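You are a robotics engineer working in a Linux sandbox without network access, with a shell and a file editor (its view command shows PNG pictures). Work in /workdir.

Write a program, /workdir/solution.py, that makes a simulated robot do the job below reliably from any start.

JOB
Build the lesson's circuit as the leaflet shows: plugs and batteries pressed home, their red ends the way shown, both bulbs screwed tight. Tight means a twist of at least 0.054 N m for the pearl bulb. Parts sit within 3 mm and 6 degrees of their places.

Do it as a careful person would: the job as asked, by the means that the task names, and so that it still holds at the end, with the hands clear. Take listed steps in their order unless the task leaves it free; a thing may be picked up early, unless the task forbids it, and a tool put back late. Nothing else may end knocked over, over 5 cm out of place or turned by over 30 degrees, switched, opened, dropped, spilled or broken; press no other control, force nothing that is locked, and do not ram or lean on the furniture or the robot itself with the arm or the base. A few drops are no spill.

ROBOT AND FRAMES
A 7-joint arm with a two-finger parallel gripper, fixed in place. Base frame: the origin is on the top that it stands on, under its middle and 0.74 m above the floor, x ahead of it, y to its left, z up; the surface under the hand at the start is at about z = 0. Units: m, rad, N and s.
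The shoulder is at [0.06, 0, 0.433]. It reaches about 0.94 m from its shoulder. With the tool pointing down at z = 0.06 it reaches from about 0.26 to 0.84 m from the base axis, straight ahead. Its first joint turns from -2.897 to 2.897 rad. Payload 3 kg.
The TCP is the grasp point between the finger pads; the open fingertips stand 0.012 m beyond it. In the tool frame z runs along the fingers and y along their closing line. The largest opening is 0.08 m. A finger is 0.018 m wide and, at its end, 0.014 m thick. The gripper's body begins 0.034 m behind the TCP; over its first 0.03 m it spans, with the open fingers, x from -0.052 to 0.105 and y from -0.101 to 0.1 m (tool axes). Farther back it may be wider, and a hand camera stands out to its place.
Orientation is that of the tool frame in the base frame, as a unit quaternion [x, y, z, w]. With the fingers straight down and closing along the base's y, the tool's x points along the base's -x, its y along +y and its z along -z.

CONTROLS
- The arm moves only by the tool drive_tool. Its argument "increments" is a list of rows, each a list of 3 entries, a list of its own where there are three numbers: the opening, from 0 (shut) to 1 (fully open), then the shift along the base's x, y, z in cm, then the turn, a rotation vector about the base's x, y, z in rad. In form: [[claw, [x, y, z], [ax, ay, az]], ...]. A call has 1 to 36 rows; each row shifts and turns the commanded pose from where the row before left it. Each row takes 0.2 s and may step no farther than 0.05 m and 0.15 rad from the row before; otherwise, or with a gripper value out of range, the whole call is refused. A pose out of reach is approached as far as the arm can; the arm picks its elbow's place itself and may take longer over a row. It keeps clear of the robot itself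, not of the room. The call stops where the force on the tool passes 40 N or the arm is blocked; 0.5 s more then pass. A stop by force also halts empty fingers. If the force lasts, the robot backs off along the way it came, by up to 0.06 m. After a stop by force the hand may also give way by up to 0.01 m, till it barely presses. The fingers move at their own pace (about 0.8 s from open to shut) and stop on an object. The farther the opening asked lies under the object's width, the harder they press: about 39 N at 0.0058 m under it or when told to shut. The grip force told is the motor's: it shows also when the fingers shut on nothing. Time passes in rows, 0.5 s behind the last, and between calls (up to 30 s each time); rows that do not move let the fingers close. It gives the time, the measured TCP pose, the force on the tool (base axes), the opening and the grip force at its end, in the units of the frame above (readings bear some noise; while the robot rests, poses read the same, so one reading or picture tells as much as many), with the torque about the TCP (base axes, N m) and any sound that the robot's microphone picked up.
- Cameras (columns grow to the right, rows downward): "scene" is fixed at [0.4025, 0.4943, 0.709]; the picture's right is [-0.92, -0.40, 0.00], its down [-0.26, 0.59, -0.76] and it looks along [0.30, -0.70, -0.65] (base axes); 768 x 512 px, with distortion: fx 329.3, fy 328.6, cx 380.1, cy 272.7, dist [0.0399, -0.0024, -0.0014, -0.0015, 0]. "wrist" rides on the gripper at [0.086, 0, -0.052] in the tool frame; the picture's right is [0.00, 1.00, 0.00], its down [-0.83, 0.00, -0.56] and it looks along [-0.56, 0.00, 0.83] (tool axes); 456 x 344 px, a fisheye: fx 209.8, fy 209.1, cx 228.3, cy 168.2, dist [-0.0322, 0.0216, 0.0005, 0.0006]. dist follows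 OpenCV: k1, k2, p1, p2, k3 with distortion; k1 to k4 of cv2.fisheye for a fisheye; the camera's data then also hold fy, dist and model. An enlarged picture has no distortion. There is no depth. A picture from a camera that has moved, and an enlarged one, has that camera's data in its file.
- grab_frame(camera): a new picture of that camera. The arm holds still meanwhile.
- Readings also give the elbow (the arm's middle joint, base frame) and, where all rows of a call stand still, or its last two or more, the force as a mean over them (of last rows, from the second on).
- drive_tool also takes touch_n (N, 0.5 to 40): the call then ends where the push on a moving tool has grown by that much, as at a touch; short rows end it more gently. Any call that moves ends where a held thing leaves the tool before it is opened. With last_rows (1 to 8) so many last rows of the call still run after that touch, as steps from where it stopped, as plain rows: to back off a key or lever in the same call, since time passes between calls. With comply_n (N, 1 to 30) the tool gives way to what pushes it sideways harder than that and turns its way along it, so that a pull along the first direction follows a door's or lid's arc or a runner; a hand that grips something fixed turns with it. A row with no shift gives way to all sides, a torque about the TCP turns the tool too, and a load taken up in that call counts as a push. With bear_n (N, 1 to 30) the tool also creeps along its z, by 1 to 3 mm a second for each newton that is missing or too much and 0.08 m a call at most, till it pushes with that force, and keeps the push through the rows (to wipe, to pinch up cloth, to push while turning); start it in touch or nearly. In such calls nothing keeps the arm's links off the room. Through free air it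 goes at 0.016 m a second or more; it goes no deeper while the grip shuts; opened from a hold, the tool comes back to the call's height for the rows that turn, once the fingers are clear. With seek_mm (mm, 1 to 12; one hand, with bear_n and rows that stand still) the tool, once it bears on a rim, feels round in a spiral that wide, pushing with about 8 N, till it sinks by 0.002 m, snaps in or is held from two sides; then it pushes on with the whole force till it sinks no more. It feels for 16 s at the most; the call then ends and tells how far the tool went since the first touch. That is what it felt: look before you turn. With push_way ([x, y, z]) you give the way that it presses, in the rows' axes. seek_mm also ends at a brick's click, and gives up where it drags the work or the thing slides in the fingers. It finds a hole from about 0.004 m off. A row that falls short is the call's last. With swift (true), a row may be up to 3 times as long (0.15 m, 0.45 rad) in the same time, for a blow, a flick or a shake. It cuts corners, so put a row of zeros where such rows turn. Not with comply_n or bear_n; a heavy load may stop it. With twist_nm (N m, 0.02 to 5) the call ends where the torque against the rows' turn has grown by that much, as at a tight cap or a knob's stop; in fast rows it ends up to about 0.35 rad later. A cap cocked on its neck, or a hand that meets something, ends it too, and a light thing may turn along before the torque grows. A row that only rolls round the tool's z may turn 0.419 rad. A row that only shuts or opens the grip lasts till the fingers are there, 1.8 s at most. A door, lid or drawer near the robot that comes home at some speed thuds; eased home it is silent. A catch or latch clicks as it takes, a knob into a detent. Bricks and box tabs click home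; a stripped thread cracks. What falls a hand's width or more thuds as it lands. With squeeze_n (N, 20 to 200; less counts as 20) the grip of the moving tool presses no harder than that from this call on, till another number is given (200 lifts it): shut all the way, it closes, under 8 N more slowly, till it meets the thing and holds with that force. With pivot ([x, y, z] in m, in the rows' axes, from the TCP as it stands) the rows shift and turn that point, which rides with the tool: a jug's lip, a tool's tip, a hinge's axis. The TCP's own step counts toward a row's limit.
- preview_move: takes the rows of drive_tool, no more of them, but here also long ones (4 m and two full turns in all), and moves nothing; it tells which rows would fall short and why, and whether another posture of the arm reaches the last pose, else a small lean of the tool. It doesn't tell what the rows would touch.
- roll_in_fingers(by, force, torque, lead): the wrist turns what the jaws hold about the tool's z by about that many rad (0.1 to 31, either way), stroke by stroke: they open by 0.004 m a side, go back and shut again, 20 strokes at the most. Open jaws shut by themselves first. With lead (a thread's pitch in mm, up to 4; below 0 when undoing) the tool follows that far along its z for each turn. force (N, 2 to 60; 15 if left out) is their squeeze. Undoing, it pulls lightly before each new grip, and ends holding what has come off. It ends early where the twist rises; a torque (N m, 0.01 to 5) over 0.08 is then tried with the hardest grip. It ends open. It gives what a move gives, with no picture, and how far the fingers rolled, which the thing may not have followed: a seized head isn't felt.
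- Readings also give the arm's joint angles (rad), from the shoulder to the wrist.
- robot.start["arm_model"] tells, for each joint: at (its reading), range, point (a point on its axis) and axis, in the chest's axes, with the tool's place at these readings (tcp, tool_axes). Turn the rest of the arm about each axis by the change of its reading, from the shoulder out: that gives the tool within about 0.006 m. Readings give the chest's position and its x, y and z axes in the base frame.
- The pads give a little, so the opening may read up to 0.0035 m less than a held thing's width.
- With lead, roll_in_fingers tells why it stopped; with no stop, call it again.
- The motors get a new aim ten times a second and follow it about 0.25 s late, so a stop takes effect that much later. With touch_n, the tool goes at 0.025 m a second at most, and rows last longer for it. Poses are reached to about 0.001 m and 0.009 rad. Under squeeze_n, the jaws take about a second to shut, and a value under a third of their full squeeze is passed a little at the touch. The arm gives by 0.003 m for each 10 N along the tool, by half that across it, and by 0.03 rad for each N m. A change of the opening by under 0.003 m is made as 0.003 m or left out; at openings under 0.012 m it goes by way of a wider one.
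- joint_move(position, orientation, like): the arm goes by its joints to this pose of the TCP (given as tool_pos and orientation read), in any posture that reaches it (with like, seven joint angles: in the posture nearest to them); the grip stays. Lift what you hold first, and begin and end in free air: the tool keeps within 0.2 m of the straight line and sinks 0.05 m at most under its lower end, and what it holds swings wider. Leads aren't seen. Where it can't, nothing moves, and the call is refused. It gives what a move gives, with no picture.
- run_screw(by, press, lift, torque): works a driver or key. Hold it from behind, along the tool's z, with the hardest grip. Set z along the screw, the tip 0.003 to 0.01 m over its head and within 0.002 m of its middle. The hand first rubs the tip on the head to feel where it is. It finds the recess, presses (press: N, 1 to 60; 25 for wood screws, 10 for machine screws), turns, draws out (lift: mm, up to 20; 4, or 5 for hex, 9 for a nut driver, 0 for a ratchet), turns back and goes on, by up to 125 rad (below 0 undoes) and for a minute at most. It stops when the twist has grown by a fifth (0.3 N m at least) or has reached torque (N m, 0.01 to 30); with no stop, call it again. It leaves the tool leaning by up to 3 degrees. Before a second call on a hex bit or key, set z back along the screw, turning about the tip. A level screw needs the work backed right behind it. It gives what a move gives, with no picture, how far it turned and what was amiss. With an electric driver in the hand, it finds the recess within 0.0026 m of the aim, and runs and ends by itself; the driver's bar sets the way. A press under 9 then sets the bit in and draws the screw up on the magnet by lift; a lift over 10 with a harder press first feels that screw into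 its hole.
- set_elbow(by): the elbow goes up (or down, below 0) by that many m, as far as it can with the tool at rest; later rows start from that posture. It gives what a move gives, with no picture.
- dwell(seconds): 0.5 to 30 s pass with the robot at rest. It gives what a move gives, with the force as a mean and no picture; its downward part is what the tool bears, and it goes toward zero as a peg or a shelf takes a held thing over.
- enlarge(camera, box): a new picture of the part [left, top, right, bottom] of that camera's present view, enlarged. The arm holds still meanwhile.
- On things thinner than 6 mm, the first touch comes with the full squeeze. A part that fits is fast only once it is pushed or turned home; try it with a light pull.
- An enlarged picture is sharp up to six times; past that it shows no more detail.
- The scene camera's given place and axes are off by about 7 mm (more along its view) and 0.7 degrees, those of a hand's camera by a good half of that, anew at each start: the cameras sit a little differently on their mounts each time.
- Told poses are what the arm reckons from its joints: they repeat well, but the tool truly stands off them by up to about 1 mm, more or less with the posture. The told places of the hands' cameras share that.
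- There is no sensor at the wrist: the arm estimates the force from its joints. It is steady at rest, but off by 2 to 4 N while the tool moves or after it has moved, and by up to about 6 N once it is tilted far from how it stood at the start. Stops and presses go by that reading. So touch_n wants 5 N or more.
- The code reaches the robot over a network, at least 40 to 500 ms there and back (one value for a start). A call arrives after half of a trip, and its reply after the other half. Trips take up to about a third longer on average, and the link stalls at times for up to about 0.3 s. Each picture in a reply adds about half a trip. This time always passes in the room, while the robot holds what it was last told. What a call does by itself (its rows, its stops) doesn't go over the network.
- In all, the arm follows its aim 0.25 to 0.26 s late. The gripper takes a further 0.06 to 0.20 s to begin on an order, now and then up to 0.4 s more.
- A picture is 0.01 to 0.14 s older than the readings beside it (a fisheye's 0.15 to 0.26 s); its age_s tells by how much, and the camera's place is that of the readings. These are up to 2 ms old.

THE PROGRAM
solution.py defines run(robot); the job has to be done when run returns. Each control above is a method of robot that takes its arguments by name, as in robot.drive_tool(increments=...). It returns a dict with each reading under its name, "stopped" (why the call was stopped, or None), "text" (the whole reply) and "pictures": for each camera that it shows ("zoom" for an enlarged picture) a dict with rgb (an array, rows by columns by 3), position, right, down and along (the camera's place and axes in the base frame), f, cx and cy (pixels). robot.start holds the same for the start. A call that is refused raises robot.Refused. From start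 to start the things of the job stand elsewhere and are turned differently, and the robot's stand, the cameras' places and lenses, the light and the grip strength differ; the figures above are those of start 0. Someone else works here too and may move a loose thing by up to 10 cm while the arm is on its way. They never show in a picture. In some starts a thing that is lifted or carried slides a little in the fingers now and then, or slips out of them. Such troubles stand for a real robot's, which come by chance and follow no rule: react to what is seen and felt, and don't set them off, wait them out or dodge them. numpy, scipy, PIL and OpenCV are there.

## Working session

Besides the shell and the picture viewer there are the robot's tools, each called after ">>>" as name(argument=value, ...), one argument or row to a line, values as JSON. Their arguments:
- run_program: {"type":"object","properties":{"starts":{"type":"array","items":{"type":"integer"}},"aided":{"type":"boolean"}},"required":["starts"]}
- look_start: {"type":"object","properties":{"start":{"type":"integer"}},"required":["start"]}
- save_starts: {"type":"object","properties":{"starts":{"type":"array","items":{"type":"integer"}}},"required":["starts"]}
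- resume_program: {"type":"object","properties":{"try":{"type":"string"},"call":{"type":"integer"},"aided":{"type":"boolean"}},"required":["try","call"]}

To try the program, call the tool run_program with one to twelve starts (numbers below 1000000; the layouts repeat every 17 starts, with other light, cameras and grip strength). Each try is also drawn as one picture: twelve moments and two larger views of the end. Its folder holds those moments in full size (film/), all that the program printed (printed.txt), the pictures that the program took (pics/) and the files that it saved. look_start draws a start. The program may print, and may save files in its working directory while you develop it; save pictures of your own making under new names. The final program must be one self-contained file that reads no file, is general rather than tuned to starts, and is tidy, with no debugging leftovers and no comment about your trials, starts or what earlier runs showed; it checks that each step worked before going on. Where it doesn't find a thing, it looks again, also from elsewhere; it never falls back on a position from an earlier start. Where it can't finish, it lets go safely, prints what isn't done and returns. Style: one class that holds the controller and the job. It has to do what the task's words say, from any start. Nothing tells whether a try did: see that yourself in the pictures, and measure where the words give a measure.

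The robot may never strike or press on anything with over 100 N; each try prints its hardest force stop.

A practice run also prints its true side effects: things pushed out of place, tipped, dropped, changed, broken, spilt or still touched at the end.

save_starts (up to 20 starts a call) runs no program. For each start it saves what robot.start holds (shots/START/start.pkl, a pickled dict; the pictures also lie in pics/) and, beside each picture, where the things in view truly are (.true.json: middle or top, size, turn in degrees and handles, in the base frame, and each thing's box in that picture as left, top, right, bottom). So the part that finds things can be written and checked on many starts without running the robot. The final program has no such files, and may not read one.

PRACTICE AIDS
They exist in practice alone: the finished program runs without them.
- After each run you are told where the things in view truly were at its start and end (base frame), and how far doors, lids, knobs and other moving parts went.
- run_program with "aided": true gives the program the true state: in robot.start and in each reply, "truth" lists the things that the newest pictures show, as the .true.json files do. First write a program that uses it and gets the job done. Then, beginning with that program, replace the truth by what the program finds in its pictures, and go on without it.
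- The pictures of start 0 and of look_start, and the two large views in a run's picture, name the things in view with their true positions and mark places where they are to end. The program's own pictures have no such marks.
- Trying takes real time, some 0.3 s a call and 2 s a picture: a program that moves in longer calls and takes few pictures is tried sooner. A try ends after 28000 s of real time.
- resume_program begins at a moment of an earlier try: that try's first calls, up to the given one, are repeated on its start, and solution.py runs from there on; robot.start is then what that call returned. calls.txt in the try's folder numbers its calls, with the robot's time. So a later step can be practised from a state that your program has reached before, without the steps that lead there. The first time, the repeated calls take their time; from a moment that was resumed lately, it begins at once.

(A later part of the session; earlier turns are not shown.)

```bash
cd /workdir; sed -n 1,520p solution.py
```

```text
"""Builds the lesson circuit: eleven plugs, two bulbs and two batteries, in the leaflet's order."""
import heapq
import itertools
from contextlib import suppress
from types import SimpleNamespace

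import cv2
import numpy as np
from scipy import ndimage
from scipy.spatial.transform import Rotation

# ---------------------------------------------------------------- poses and boxes

X, Y, Z = np.eye(3)
MM = 0.001
DEG = np.pi / 180


def turn(axis, angle=1.0):
    return Rotation.from_rotvec(np.asarray(axis, float) * angle).as_matrix()


def pose(place=(0, 0, 0), axes=None):
    T = np.eye(4)
    T[:3, 3] = place
    if axes is not None:
        T[:3, :3] = axes
    return T


def spun(axis, angle):
    return pose(axes=turn(axis, angle))


def flat(x, y, z, yaw=0.0):
    return pose((x, y, z), turn(Z, yaw))


def inverse(T):
    return pose(-T[:3, :3].T @ T[:3, 3], T[:3, :3].T)


def apply(T, points):
    return np.asarray(points, float) @ T[:3, :3].T + T[:3, 3]


def moved(T, shift):
    return pose(T[:3, 3] + shift, T[:3, :3])


def nudged(T, step):
    """T shifted by step[:3] and turned about its own origin by step[3:], both in base axes."""
    return pose(T[:3, 3] + step[:3], turn(step[3:]) @ T[:3, :3])


def difference(T, start):
    """The step for which nudged(start, step) is T."""
    return np.r_[T[:3, 3] - start[:3, 3], Rotation.from_matrix(T[:3, :3] @ start[:3, :3].T).as_rotvec()]


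def unit(v):
    return v / np.maximum(np.linalg.norm(v, axis=-1, keepdims=True), 1e-12)


def span(x, y, z):
    """A box, as (pose, half sizes), from its extents in mm."""
    limits = np.sort(np.array([x, y, z], float)) * MM
    return pose(limits.mean(1)), (limits[:, 1] - limits[:, 0]) / 2


def placed(T, boxes):
    return [(T @ frame, half) for frame, half in boxes]


def stacked(boxes):
    return np.array([b[0] for b in boxes]), np.array([b[1] for b in boxes])


def point_gaps(points, frames, halves):
    """Signed distance of every point to every box."""
    local = np.einsum('...bi,bij->...bj', points[..., None, :] - frames[:, :3, 3], frames[:, :3, :3])
    out = np.abs(local) - halves
    return np.linalg.norm(np.maximum(out, 0), axis=-1) + np.minimum(out.max(-1), 0)


def pair_gaps(A, a, B, b):
    """Gap between paired boxes along their best separating axis."""
    R = A[:, :3, :3].transpose(0, 2, 1) @ B[:, :3, :3]
    t = np.einsum('nji,nj->ni', A[:, :3, :3], B[:, :3, 3] - A[:, :3, 3])
    M = np.abs(R)
    own = np.abs(t) - a - np.einsum('nij,nj->ni', M, b)
    other = np.abs(np.einsum('nij,ni->nj', R, t)) - b - np.einsum('nij,ni->nj', M, a)
    i, j = [1, 2, 0], [2, 0, 1]
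    cross = (np.abs(t[:, j, None] * R[:, i] - t[:, i, None] * R[:, j])
             - a[:, i, None] * M[:, j] - a[:, j, None] * M[:, i]
             - b[:, None, i] * M[:, :, j] - b[:, None, j] * M[:, :, i])
    length = np.sqrt(np.maximum(1 - R ** 2, 1e-12))
    cross = np.where(length > 0.05, cross / length, -1.0)
    return np.maximum(np.maximum(own.max(1), other.max(1)), cross.max((1, 2)))


def box_gaps(poses, boxes, room, cap=0.03):
    """Gap, up to cap, between the room and each of the boxes when they ride on each of the poses."""
    frames, halves = stacked(boxes)
    frames = np.asarray(poses)[:, None] @ frames
    near = point_gaps(frames[..., :3, 3], *room) - np.linalg.norm(halves, axis=1)[:, None] < cap
    n, k, b = np.nonzero(near)
    gaps = np.full(frames.shape[:2], cap)
    if len(n):
        np.minimum.at(gaps, (n, k), pair_gaps(frames[n, k], halves[k], room[0][b], room[1][b]))
    return gaps


def hidden(points, eye, frames, halves):
    """Which of the points a box hides from the eye."""
    start = np.einsum('bi,bij->bj', eye - frames[:, :3, 3], frames[:, :3, :3])
    way = np.einsum('ni,bij->nbj', points - eye, frames[:, :3, :3])
    way = np.where(np.abs(way) < 1e-9, 1e-9, way)
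    first, second = (-halves - start) / way, (halves - start) / way
    enter, leave = np.minimum(first, second).max(2), np.maximum(first, second).min(2)
    return ((enter < leave) & (enter > 0) & (enter < 0.995)).any(1)


# ---------------------------------------------------------------- the arm and its hand

SHOULDER = np.array([0.06, 0.0, 0.433])
UPPER_ARM, FOREARM, ELBOW_OFFSET = 0.316, 0.384, 0.0825
LINKS = [(0, 0, 0), (0, 0, -90), (0, UPPER_ARM, 90), (ELBOW_OFFSET, 0, 90),
         (-ELBOW_OFFSET, FOREARM, -90), (0, 0, 90), (0.088, 0, 90)]
JOINT_SIGN = np.array([1, 1, 1, -1, 1, -1, 1.0])
JOINT_ZERO = np.array([0, 0, 0, 0, 0, np.pi, np.pi / 4])
JOINT_RANGE = np.array([[-2.8, 2.8], [-1.68, 1.68], [-2.8, 2.8], [0.58, 3.0], [-2.8, 2.8], [-0.53, 2.3], [-3.6, 2.03]])
FLANGE_TO_TOOL = flat(0, 0, 0.207, 135 * DEG)

# Balls that cover the links: link, then middle and radius in mm.
BALLS = np.array([
    (0, 0, 0, -310, 66), (0, 0, 0, -270, 70), (0, 0, 0, -230, 64), (0, 0, 0, -190, 60), (0, 0, 0, -140, 60),
    (0, 0, -30, -80, 60), (0, 0, -72, 0, 60), (1, 0, 0, 72, 60), (1, 0, 0, 0, 60), (1, 0, -80, 30, 60),
    (1, 0, -150, 0, 60), (2, 0, 0, -90, 60), (2, 40, 30, -40, 60), (2, 82, 55, 0, 60), (3, 0, 0, 55, 60),
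    (3, -40, 40, 30, 60), (3, -82, 100, 0, 60), (4, 0, 0, -220, 60), (4, 0, 60, -160, 45), (4, 0, 85, -100, 35),
    (4, 0, 85, -50, 40), (4, 0, 75, 0, 55), (4, 0, 30, 0, 52), (5, 0, 0, 5, 52), (5, 45, 15, 0, 52),
    (5, 88, 35, 0, 48), (5, 88, -10, 0, 46), (6, 0, 0, 70, 47), (6, 42, 42, 80, 38)])
TRUNK, WRIST, SWINGING = slice(0, 12), slice(18, None), slice(10, None)

HAND_BODY = [span((-21, 21), (-101, 101), (-45, -34)), span((-26, 26), (-104, 104), (-60, -45)),
             span((-32, 32), (-104, 104), (-128, -60)), span((-53, -30), (-22, 22), (-86, -44)),
             (pose((0.0935, 0, -0.0675), turn(Y, -34 * DEG)), np.array([15, 18, 13]) * MM),
             (pose((0.055, 0, -0.087), turn(Y, -20 * DEG)), np.array([32, 10, 7]) * MM)]
STAND = [span((-200, 143), (-139, 221), (68, 101)), span((-100, 60), (-96, 96), (100, 240)),
         span((-210, -120), (130, 220), (100, 1000))]
DOWNWARD = np.diag([-1.0, 1.0, -1.0])
FULL_OPENING = 0.08
HAND_MARGIN = 0.014  # The robot keeps its hand this much farther from its trunk than the boxes and balls would.


def fingers(opening):
    """Boxes of both fingers; the first two are the tips."""
    g = opening / 2 / MM
    return [span((-w, w), (side * (g + inner), side * (g + outer)), z)
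            for w, inner, outer, z in ((9, 0, 14.5, (-7, 12)), (10, 4, 21, (-16, -7)), (11, 10, 27, (-34, -16)))
            for side in (1, -1)]


def link(index, angle):
    a, d, twist = LINKS[index]
    c, s, ct, st = np.cos(angle), np.sin(angle), np.cos(twist * DEG), np.sin(twist * DEG)
    T = np.zeros(np.shape(angle) + (4, 4))
    T[..., 0, 0], T[..., 0, 1], T[..., 0, 3], T[..., 3, 3] = c, -s, a, 1
    T[..., 1, 0], T[..., 1, 1], T[..., 1, 2], T[..., 1, 3] = s * ct, c * ct, -st, -st * d
    T[..., 2, 0], T[..., 2, 1], T[..., 2, 2], T[..., 2, 3] = s * st, c * st, ct, ct * d
    return T


def link_frames(joints):
    """Frames of the seven links and, last, of the tool."""
    angles = np.asarray(joints) * JOINT_SIGN + JOINT_ZERO
    frames = [pose(SHOULDER)]
    for i in range(7):
        frames.append(frames[-1] @ link(i, angles[..., i]))
    return np.stack(frames[1:] + [frames[-1] @ FLANGE_TO_TOOL], -3)


def postures(tool, last=None):
    """All joint angles that give the tool's pose, for a sweep of the last joint."""
    last = (np.linspace(*JOINT_RANGE[6], 110) if last is None else last) + JOINT_ZERO[6]
    sixth = tool @ inverse(FLANGE_TO_TOOL) @ np.linalg.inv(link(6, last))
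    back = np.einsum('nji,nj->ni', sixth[:, :3, :3], SHOULDER - sixth[:, :3, 3])
    upper, fore = np.hypot(UPPER_ARM, ELBOW_OFFSET), np.hypot(FOREARM, ELBOW_OFFSET)
    with np.errstate(invalid='ignore', divide='ignore'):
        elbow = (np.arccos((upper ** 2 + fore ** 2 - (back ** 2).sum(1)) / (2 * upper * fore))
                 + np.arctan2(UPPER_ARM, ELBOW_OFFSET) + np.arctan2(FOREARM, ELBOW_OFFSET) - 2 * np.pi)
        across = ELBOW_OFFSET * (1 - np.cos(elbow)) - UPPER_ARM * np.sin(elbow)
        along = ELBOW_OFFSET * np.sin(elbow) - UPPER_ARM * np.cos(elbow) - FOREARM
        roll = np.arcsin(back[:, 2] / across)
    good = np.tile(np.nonzero(np.isfinite(roll))[0], 2)
    roll = np.where(np.arange(len(good)) < len(good) // 2, roll[good], np.pi - roll[good])
    pitch = np.arctan2(along[good], across[good] * np.cos(roll)) - np.arctan2(back[good, 1], back[good, 0])
    lower = link(3, elbow[good]) @ link(4, roll) @ link(5, pitch)
    R = sixth[good, :3, :3] @ lower[:, :3, :3].transpose(0, 2, 1)
    angles = np.vstack([np.column_stack([np.arctan2(s * R[:, 1, 2], s * R[:, 0, 2]),
                                         s * np.arccos(np.clip(R[:, 2, 2], -1, 1)),
                                         np.arctan2(s * R[:, 2, 1], -s * R[:, 2, 0]),
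                                         elbow[good], roll, pitch, last[good]]) for s in (1, -1)])
    middle = JOINT_RANGE.mean(1)
    joints = ((angles - JOINT_ZERO) * JOINT_SIGN - middle + np.pi) % (2 * np.pi) - np.pi + middle
    return joints[((joints >= JOINT_RANGE[:, 0]) & (joints <= JOINT_RANGE[:, 1])).all(1)]


def nearest_posture(tool, joints):
    """The posture for the tool's pose that is closest to the given one, or None."""
    sweep = np.r_[np.linspace(-0.1, 0.1, 81), np.linspace(-1, 1, 100)]
    found = postures(tool, joints[6] + sweep)
    return found[np.argmin(((found - joints) ** 2).sum(1))] if len(found) else None


def strain(joints):
    """Grows near the joints' limits and with an awkward elbow or wrist."""
    room = np.minimum(joints - JOINT_RANGE[:, 0], JOINT_RANGE[:, 1] - joints)
    return 1.5 * np.exp(-room / 0.1).sum(-1) + 0.3 * joints[..., 2] ** 2 + 0.1 * joints[..., 4] ** 2


def arm_gaps(joints, room, leeway=0.0):
    """Least gap of the links to the room, and of wrist and hand to the arm's own trunk, with some leeway added there."""
    frames = link_frames(joints)
    own = frames[:, BALLS[:, 0]]
    middles = np.einsum('nkij,kj->nki', own[..., :3, :3], BALLS[:, 1:4] * MM) + own[..., :3, 3]
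    radii = BALLS[:, 4] * MM
    to_room = (point_gaps(middles[:, SWINGING], *room).min(2) - radii[SWINGING]).min(1)
    apart = np.linalg.norm(middles[:, WRIST, None] - middles[:, None, TRUNK], axis=-1)
    to_wrist = (apart - radii[WRIST, None] - radii[TRUNK]).min((1, 2))
    trunk = np.einsum('nki,nij->nkj', middles[:, TRUNK] - frames[:, 7, None, :3, 3], frames[:, 7, :3, :3])
    to_hand = (point_gaps(trunk, *stacked(HAND_BODY + fingers(FULL_OPENING)[:2])).min(2) - radii[TRUNK]).min(1)
    return np.minimum(to_room, np.minimum(to_wrist, to_hand - HAND_MARGIN) + leeway)


# ---------------------------------------------------------------- what the things look like (sizes in mm)

# A paint: its place in the chroma plane, how far it may fade or deepen, and its range of log brightness.
PAINTS = {name: np.array(values, np.float32) for name, values in dict(
    blue=(-0.33, -0.072, 0.45, 1.2, -0.5, 1.0), navy=(-0.18, -0.025, 0.5, 1.15, -1.0, 0.05),
    green=(-0.06, 0.24, 0.35, 1.3, -0.8, 1.0), yellow=(0.34, 0.1, 0.55, 1.25, -0.6, 1.0),
    orange=(0.44, -0.04, 0.58, 1.25, -0.5, 1.0), red=(0.38, -0.2, 0.35, 1.8, -0.8, 1.0),
    wood=(0.15, 0.005, 0.65, 1.6, -0.6, 1.0), brass=(0.2, 0.07, 0.4, 1.6, -0.3, 1.0),
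    black=(-0.03, -0.01, -1.5, 1.2, -2.2, -0.15), grey=(-0.04, -0.005, -0.5, 1.2, -0.35, 0.55),
    white=(-0.02, 0.0, -1.5, 1.2, 0.3, 1.3), steel=(-0.03, 0.0, -2.0, 2.0, -0.4, 1.3),
    hole=(0.1, 0.0, 0.0, 2.0, -2.2, -0.3)).items()}


def block(paint, half, bevel, middle=(0, 0, 0)):
    """A convex solid: a box with rounded edges."""
    corner = unit(np.array([c for c in itertools.product(range(4), repeat=3) if sum(c) == 3], float))
    signs = np.array(list(itertools.product((-1, 1), repeat=3)))
    points = (signs[:, None] * (np.subtract(half, bevel) + bevel * corner)).reshape(-1, 3) + middle
    core = (pose(np.multiply(middle, MM)), (np.array(half) - 0.4 * bevel - 0.1) * MM)
    return SimpleNamespace(points=points * MM, paint=PAINTS[paint], core=core)


def lathe(paint, profile, frame=np.eye(4)):
    """A convex solid turned about z from (radius, height) pairs."""
    angles = np.linspace(0, 2 * np.pi, 20, endpoint=False)
    points = np.array([(r * np.cos(a), r * np.sin(a), z) for r, z in profile for a in angles]) * MM
    radius = max(r for r, _ in profile)
    heights = [z for r, z in profile if r > 0.7 * radius]
    side = (-0.62 * radius, 0.62 * radius)
    core = placed(frame, [span(side, side, (min(heights) + 0.2, max(heights) - 0.2))])[0]
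    return SimpleNamespace(points=apply(frame, points), paint=PAINTS[paint], core=core)


def bounds(solid):
    return span(*np.c_[solid.points.min(0), solid.points.max(0)] / MM)


def along(ring, spacing):
    """Evenly spaced points on a closed polygon, and the polygon's direction at each."""
    sides = np.roll(ring, -1, 0) - ring
    ends = np.cumsum(np.linalg.norm(sides[:, :2], axis=1))
    count = max(4, int(ends[-1] / spacing))
    places = (np.arange(count) + 0.5) * ends[-1] / count
    k = np.searchsorted(ends, places)
    share = (ends[k] - places) / np.linalg.norm(sides[k, :2], axis=1)
    return ring[k] + (1 - share[:, None]) * sides[k], sides[k]


def mark(paint, corners, height, spacing=2.0, frame=np.eye(4)):
    """The border of a flat printed shape, as rows of point, direction, facing and paint."""
    points, ways = along(np.c_[corners, np.full(len(corners), height)], spacing)
    rest = np.tile(np.r_[frame[:3, 2], paint], (len(points), 1))
    return np.c_[apply(frame, points * MM), unit(ways) @ frame[:3, :3].T, rest]


def oblong(x, y):
    (left, right), (low, high) = sorted(x), sorted(y)
    return np.array([(left, low), (right, low), (right, high), (left, high)], float)


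def disc(x, y, radius):
    angles = np.linspace(0, 2 * np.pi, 48, endpoint=False)
    return np.c_[x + radius * np.cos(angles), y + radius * np.sin(angles)]


def shape(solids, marks=(), spacing=2 * MM):
    return SimpleNamespace(solids=solids, marks=np.vstack([np.zeros((0, 15)), *marks]), spacing=spacing,
                           cores=[solid.core for solid in solids])


PANEL_TOP, RACK_TOP = 26 * MM, 22 * MM
PIN_OFFSET = 19
ROWS, COLUMNS = (87, 29, -29, -87), (-88, 0, 88)
SOCKETS = [(-108, ROWS[0]), (108, ROWS[0])] + [(x, y) for y in ROWS[1:] for x in COLUMNS]
HOLDERS = [(-34, ROWS[0]), (34, ROWS[0])]
POSTS = [flat(x * MM, (ROWS[0] - 10 * way) * MM, PANEL_TOP, way * np.pi / 2) for x in (0, -53, 53) for way in (1, -1)]
RINGS = np.array([(x + side * PIN_OFFSET, y) for x, y in SOCKETS for side in (-1, 1)])


def walls(slab):
    """Frames on a board's walls at which the fingertips may push it, along their x."""
    x, y, top = slab.points.max(0)
    return [flat(0, 0, top - 12 * MM, k * np.pi / 2) @ flat(-depth, aside * MM, 0)
            for k, depth in enumerate((x, y, x, y)) for aside in range(-60, 61, 20)]


def panel_model():
    marks = [mark(PAINTS['brass'], disc(x, y, 5), 26.5) for x, y in RINGS]
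    holders = [block(paint, half, 0.5, (x + shift, y, 26 + half[2])) for x, y in HOLDERS for paint, shift, half in (
        ('red', -28.25, (2, 8, 8)), ('black', -19, (3, 10, 7)), ('black', 19, (3, 10, 7)), ('black', 28.25, (2, 8, 8)))]
    slab = block('white', (160, 120, 13), 0.5, (0, 0, 13))
    return SimpleNamespace(shape=shape([slab, *holders], marks, 6 * MM), top=PANEL_TOP, handles=POSTS + walls(slab),
                           boxes=[bounds(solid) for solid in (slab, *holders)])


def rack_model(sockets, bulb_holes=(), cradles=()):
    marks = [mark(PAINTS['hole'], disc(x + side * PIN_OFFSET, y, 2.8), 22, 1.2) for x, y in sockets for side in (-1, 1)]
    marks += [mark(PAINTS['hole'], disc(x, y, 5), 22, 1.5) for x, y in bulb_holes]
    posts = [span((x + side * 16, x + side * 23), (y - 13, y + 13), (22, 28)) for x, y in cradles for side in (-1, 1)]
    slab = block('wood', (100, 130, 11), 0.5, (0, 0, 11))
    return SimpleNamespace(shape=shape([slab], marks, 6 * MM), top=RACK_TOP, boxes=[bounds(slab), *posts],
                           handles=walls(slab), sockets=sockets, bulb_holes=bulb_holes, cradles=cradles)


PANEL = panel_model()
RACKS = [rack_model([(x, y) for x in (-46, 46) for y in (-95, -31.7, 31.7, 95)]),
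         rack_model([(-46, -95), (-46, -31.7), (-46, 31.7)], [(46, -95), (46, -31.7)], [(46, 31.7), (0, 95)])]

# The leaflet, from the middle of its foot; the walls, the lab stand and the shelf, from where the panel stood at first.
LEAFLET_WIDTH, LEAFLET_LEAN = 424, spun(X, -30 * DEG)
LEAFLET_BOXES = placed(LEAFLET_LEAN, [span((-217, 217), (-1, 40), (0, 310))])
SURROUNDINGS = [span((-2000, 2000), (340, 1000), (0, 2000)), span((760, 1000), (-2000, 2000), (0, 2000)),
                span((570, 760), (190, 340), (0, 600)), span((-2000, 2000), (60, 340), (740, 2000))]


def grips(width, closing, approach, angles, seats, cost=0.0, middle=(0, 0, 0)):
    """Tool poses in a thing's frame. A seat is where the gripped middle sits between the pads, x and z, and a cost."""
    tools, costs = [], []
    for angle, side, (x, z, extra) in itertools.product(angles, (1, -1), seats):
        ahead = turn(closing, angle * DEG) @ approach
        axes = np.column_stack([np.cross(side * closing, ahead), side * closing, ahead])
        tools.append(pose(np.multiply(middle, MM), axes) @ pose((-x * MM, 0, -z * MM)))
        costs.append(cost + extra)
    return SimpleNamespace(width=width * MM, tools=np.array(tools), costs=np.array(costs))


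def upright(family):
    """The same grips, at a cost for leaning from the thing's z."""
    family.costs += (np.arccos(np.clip(-family.tools[:, 2, 2], -1, 1)) / (22 * DEG)) ** 2
    return family


def presses(width, top):
    """Tool poses with the fingertips just over a thing's top. A leaning hand bears on the centre line with its edge."""
    family = grips(width, X, -Z, range(-50, 51, 5), [(0, 13, 0.0)], middle=(0, 0, top))
    for k, tool in enumerate(family.tools):
        lean = round(tool[2, 0], 3)
        family.tools[k] = tool @ pose((8 * MM * np.sign(lean), 0, 0))
        family.costs[k] = 4 + 1.5 * (lean != 0) + 8 * lean ** 2
    return family


def pushes():
    """Tool poses with the shut fingers just over the ground, behind a thing that is to be pushed along x."""
    tools, costs = [], []
    for k, lean, aside, room in itertools.product(range(4), (0, -20, 20), (-10, -5, 0, 5, 10), (1.5, 4, 8)):
        place = (-(9, 14.5)[k % 2] - room, aside, 14 + abs(lean) / (8, 4)[k % 2])
        tools.append(pose(np.multiply(place, MM), turn(Y, lean * DEG) @ turn(Z, k * np.pi / 2) @ DOWNWARD))
        costs.append(0.3 * (k % 2) + 0.05 * abs(lean) + 0.1 * abs(aside) + 0.1 * room)
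    return SimpleNamespace(tools=np.array(tools), costs=np.array(costs))


PUSHES = pushes()
PLUG_SEATS = [(0, 6, 0.0), (0, 9.5, 0.15), (0, 13, 0.8)]
BY_ENDS = grips(54, X, -Z, range(-180, 180, 5), PLUG_SEATS)
OFF_CENTRE = grips(54, X, -Z, (-100, -90, -80, 80, 90, 100), [(x, 6, abs(x) / 4) for x in (-7, -4, 4, 7)])
BY_SIDES = grips(22, Y, -Z, range(-50, 51, 10), PLUG_SEATS[:2], 0.3)
BY_FACES = [grips(20, Z, side * Y, range(-40, 41, 20), PLUG_SEATS[:2], 0.3) for side in (1, -1)]
BY_CORNERS = [grips(20, Z, side * Y, (-25, -12, 0, 12, 25), [(0, 9, 0.0)], 2.0, (x, -7.5 * side, 0))
              for side in (1, -1) for x in (-20.5, 20.5)]
PUSHING_GRIPS = [upright(grips(54, X, -Z, range(-40, 41, 5), PLUG_SEATS[:2])),
                 upright(grips(22, Y, -Z, range(-20, 21, 10), PLUG_SEATS[:2], 0.3))]


def plug(name, paint, ink, lines, knob=(), red_end=False):
    """A plug in its own frame: x along it, away from a red end, and z from the pins to its top."""
    body = block(paint, (27, 11, 10), 2)
    pins = [lathe('steel', [(0.8, -25), (2, -23), (2, -10)], pose((x * MM, 0, 0))) for x in (-PIN_OFFSET, PIN_OFFSET)]
    blurred_ink = np.r_[PAINTS[paint][:2], -0.5, 1.2, ink]
    marks = [mark(blurred_ink, oblong(x, y), 10.4) for x, y in lines]
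    rough = [body]
    if red_end:
        marks.append(mark(PAINTS['red'], oblong((-25, -14), (-9, 9)), 10.4))
        marks += [mark(PAINTS['red'], oblong((-27, -16.5), (-7.5, 7.5)), 11, frame=spun(X, a * DEG)) for a in (-90, 90)]
        rough.append(block('red', (5.5, 11, 10), 2, (-21.5, 0, 0)))
    ends = [np.eye(4), spun(Z, np.pi)]
    return SimpleNamespace(
        name=name, paint=PAINTS[paint], shape=shape([body, *pins, *knob], marks), rough=shape(rough, spacing=3 * MM),
        boxes=[bounds(solid) for solid in (body, *knob, *pins)],
        attitudes=[turn(Z, yaw * DEG) @ turn(Y, pitch * DEG) @ turn(X, roll * DEG)
                   for yaw in range(0, 360 if red_end else 180, 10) for pitch in (0, -25, 25) for roll in (0, 45)],
        rests=[(Y, 0, 11), (-Y, 0, 11), (Z, 0, 10), (-Z, 0, 10)],
        twins=[end @ spun(X, k * np.pi / 2) for end in ends[:1 + red_end] for k in range(4)],
        alike=ends[:2 - red_end], grips=[BY_ENDS, OFF_CENTRE, BY_SIDES] + BY_CORNERS + ([] if knob else BY_FACES),
        slips=[(1, 0.3, 0.003), (2, 2, 0.03), (4, 4, 0.15)],
        fastenings=PUSHING_GRIPS + [presses(17, 10)], squeeze=200, home=36 * MM, proud=2 * MM, entry=7 * MM, rim=15 * MM)


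DARK, LIGHT = (-2.2, 0.3), (0.1, 1.3)
LEADS = [((-23, -10), (-0.8, 0.8)), ((10, 23), (-0.8, 0.8))]
LINE = [((-23, 23), (-0.8, 0.8))]
FRAME = [((-10, 10), (3.8, 5)), ((-10, 10), (-5, -3.8)), ((-10, -8.8), (-5, 5)), ((8.8, 10), (-5, 5))]
BULB_SOCKET = [lathe('steel', [(7.5, 10), (7.5, 20)])]
BUTTON = [lathe('steel', [(8, 10), (8, 13.5)]), lathe('black', [(6.3, 13.5), (6.3, 18), (5.3, 19)])]
DOME = [lathe('green', [(5, 10), (5, 15), (4.4, 17.6), (2.6, 19.4), (0, 20)])]
LINK = plug('link', 'black', LIGHT, LINE)
FUSE = plug('fuse', 'orange', DARK, LINE + FRAME)
RESISTOR = plug('resistor', 'blue', LIGHT, LEADS + FRAME)
SWITCH = plug('push switch', 'red', LIGHT, LEADS, BUTTON)
DIODE = plug('diode', 'green', LIGHT, LEADS[1:], DOME, red_end=True)
BUZZER = plug('buzzer', 'grey', DARK, LEADS[1:], [lathe('black', [(8.5, 10), (8.5, 16.3), (7.8, 17.2)])], red_end=True)
WHITE_LAMP = plug('white lamp', 'white', DARK, LEADS, BULB_SOCKET)
YELLOW_LAMP = plug('yellow lamp', 'yellow', DARK, LEADS, BULB_SOCKET)


def battery():
    """A battery along x, its red end toward -x."""
    frame = spun(Y, np.pi / 2)
    cell = shape([lathe('red', [(7, -24), (7, -11)], frame), lathe('navy', [(7, -11), (7, 25)], frame)])
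    return SimpleNamespace(
        name='battery', paint=PAINTS['navy'], shape=cell, rough=cell, boxes=[span((-25, 25), (-6.5, 6.5), (-6.5, 6.5))],
        attitudes=[turn(Z, yaw * DEG) for yaw in range(0, 360, 10)], rests=[(X, 90, 7.2)], twins=[np.eye(4)],
        alike=[spun(X, angle * DEG) for angle in range(0, 360, 4)], squeeze=200,
        grips=[grips(14, Y, -Z, [0], [(0, 6, 0.0), (0, 8.5, 0.5)]),
               grips(14, Y, -Z, [-30, -20, -10, 10, 20, 30], [(0, 8.5, 0.0)], 2.0),
               grips(50, X, -Z, [0], [(x, 7.5, abs(x) / 3) for x in (0, -4, 4, -7, 7)], 3.0)],
        slips=[(4, 4, 0.15)] * 2, fastenings=[presses(0, 7)], home=37 * MM, proud=2 * MM, entry=None, rim=12 * MM)


def bulb():
    """A bulb about the middle of its glass, its thread toward -z."""
    glass = lathe('white', [(8.4 * np.sin(a), 8.6 * np.cos(a)) for a in np.arange(0, 120, 18) * DEG] + [(5.3, -10.5)])
    whole = shape([glass, lathe('steel', [(4.7, -10.5), (4.7, -17.8), (2.5, -19.3)])], spacing=MM)
    families = [grips(16.8, X, -Z, range(0, 125, 5), [(0, 3.8, 0.0), (0, 8.5, 0.3), (5, 8.3, 0.6), (-5, 8.3, 0.6)])]
    down, points = turn(X, 79 * DEG) @ -Z, np.vstack([solid.points for solid in whole.solids]) / MM
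    seats = [(x, 7.5, x * x / 8) for x in range(-6, 7, 2)]
    for slant in range(-60, 61, 10):
        closing = turn(down, slant * DEG) @ np.cross(down, X)
        ends = points[[np.argmin(points @ closing), np.argmax(points @ closing)]]
        families.append(grips(round(np.ptp(ends @ closing)), closing, down, (-12, 0, 12), seats,
                              2.0 + (slant / 35) ** 2, ends.mean(0)))
    return SimpleNamespace(
        name='bulb', paint=PAINTS['white'], shape=whole, rough=whole,
        boxes=[span((-7.5, 7.5), (-7.5, 7.5), (-8, 8)), span((-4.5, 4.5), (-4.5, 4.5), (-19, -8))],
        attitudes=[np.eye(3)] + [turn(Z, yaw * DEG) @ turn(Y, 79 * DEG) for yaw in range(0, 360, 20)],
        rests=[(Z, 79, 8.3), (Z, 0, 10.3)], twins=[np.eye(4)],
        alike=[spun(Z, angle * DEG) for angle in range(0, 360, 10)], squeeze=25, slips=[(4, 0.3, 0.01)] * 2,
        grips=families, fastenings=[grips(16.8, X, -Z, [0], [(0, 3.8, 0.0)])],
        home=66.4 * MM, proud=3.3 * MM, entry=4.3 * MM, rim=9 * MM)


BATTERY, BULB = battery(), bulb()
KINDS = [SWITCH, FUSE, LINK, WHITE_LAMP, YELLOW_LAMP, RESISTOR, DIODE, BUZZER, BULB, BATTERY]

# The leaflet's steps, each from left to right. Every red end points left.
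LESSON = [[(SWITCH, SOCKETS[0]), (FUSE, SOCKETS[1])],
          [(LINK, SOCKETS[2]), (WHITE_LAMP, SOCKETS[3]), (YELLOW_LAMP, SOCKETS[4])],
          [(RESISTOR, SOCKETS[5]), (DIODE, SOCKETS[6]), (LINK, SOCKETS[7])],
          [(RESISTOR, SOCKETS[8]), (BUZZER, SOCKETS[9]), (LINK, SOCKETS[10])],
          [(BULB, SOCKETS[3]), (BULB, SOCKETS[4])],
          [(BATTERY, HOLDERS[0]), (BATTERY, HOLDERS[1])]]


# ---------------------------------------------------------------- pictures

def lens_pixels(lens, points):
    """Pixels in a camera's plain picture of points given in its own frame."""
    matrix = np.array([[lens['f'], 0, lens['cx']], [0, lens.get('fy', lens['f']), lens['cy']], [0, 0, 1]])
    bend = cv2.fisheye.projectPoints if lens.get('model') == 'fisheye' else cv2.projectPoints
    pixels = bend(points.reshape(-1, 1, 3), np.zeros(3), np.zeros(3), matrix, lens.get('dist', np.zeros(4)))[0]
    return pixels.reshape(-1, 2)


def camera_pose(picture):
    axes = np.column_stack([picture[name] for name in ('right', 'down', 'along')])
    return pose(picture['position'], Rotation.from_matrix(axes).as_matrix())


def as_view(picture, gain, fix, blinds):
    """An enlarged picture, with its colours balanced and its camera's place corrected."""
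    image = cv2.GaussianBlur(picture['rgb'].astype(np.float32) * np.float32(gain), (0, 0), 0.7)
    return SimpleNamespace(image=image, eye=camera_pose(picture) @ fix, focal=picture['f'], blinds=blinds,
                           centre=np.array([picture['cx'], picture['cy']]) - 0.5)


def project(view, points):
    local = (points - view.eye[:3, 3]) @ view.eye[:3, :3]
    return local[..., :2] / np.maximum(local[..., 2:], MM) * view.focal + view.centre


def on_level(view, pixels, height):
    """The points of the given height that the pixels show."""
    pixels = np.asarray(pixels, float)
    rays = np.concatenate([(pixels - view.centre) / view.focal, np.ones_like(pixels[..., :1])], -1) @ view.eye[:3, :3].T
    return view.eye[:3, 3] + rays * (height - view.eye[2, 3]) / np.minimum(rays[..., 2:], -0.05)
```

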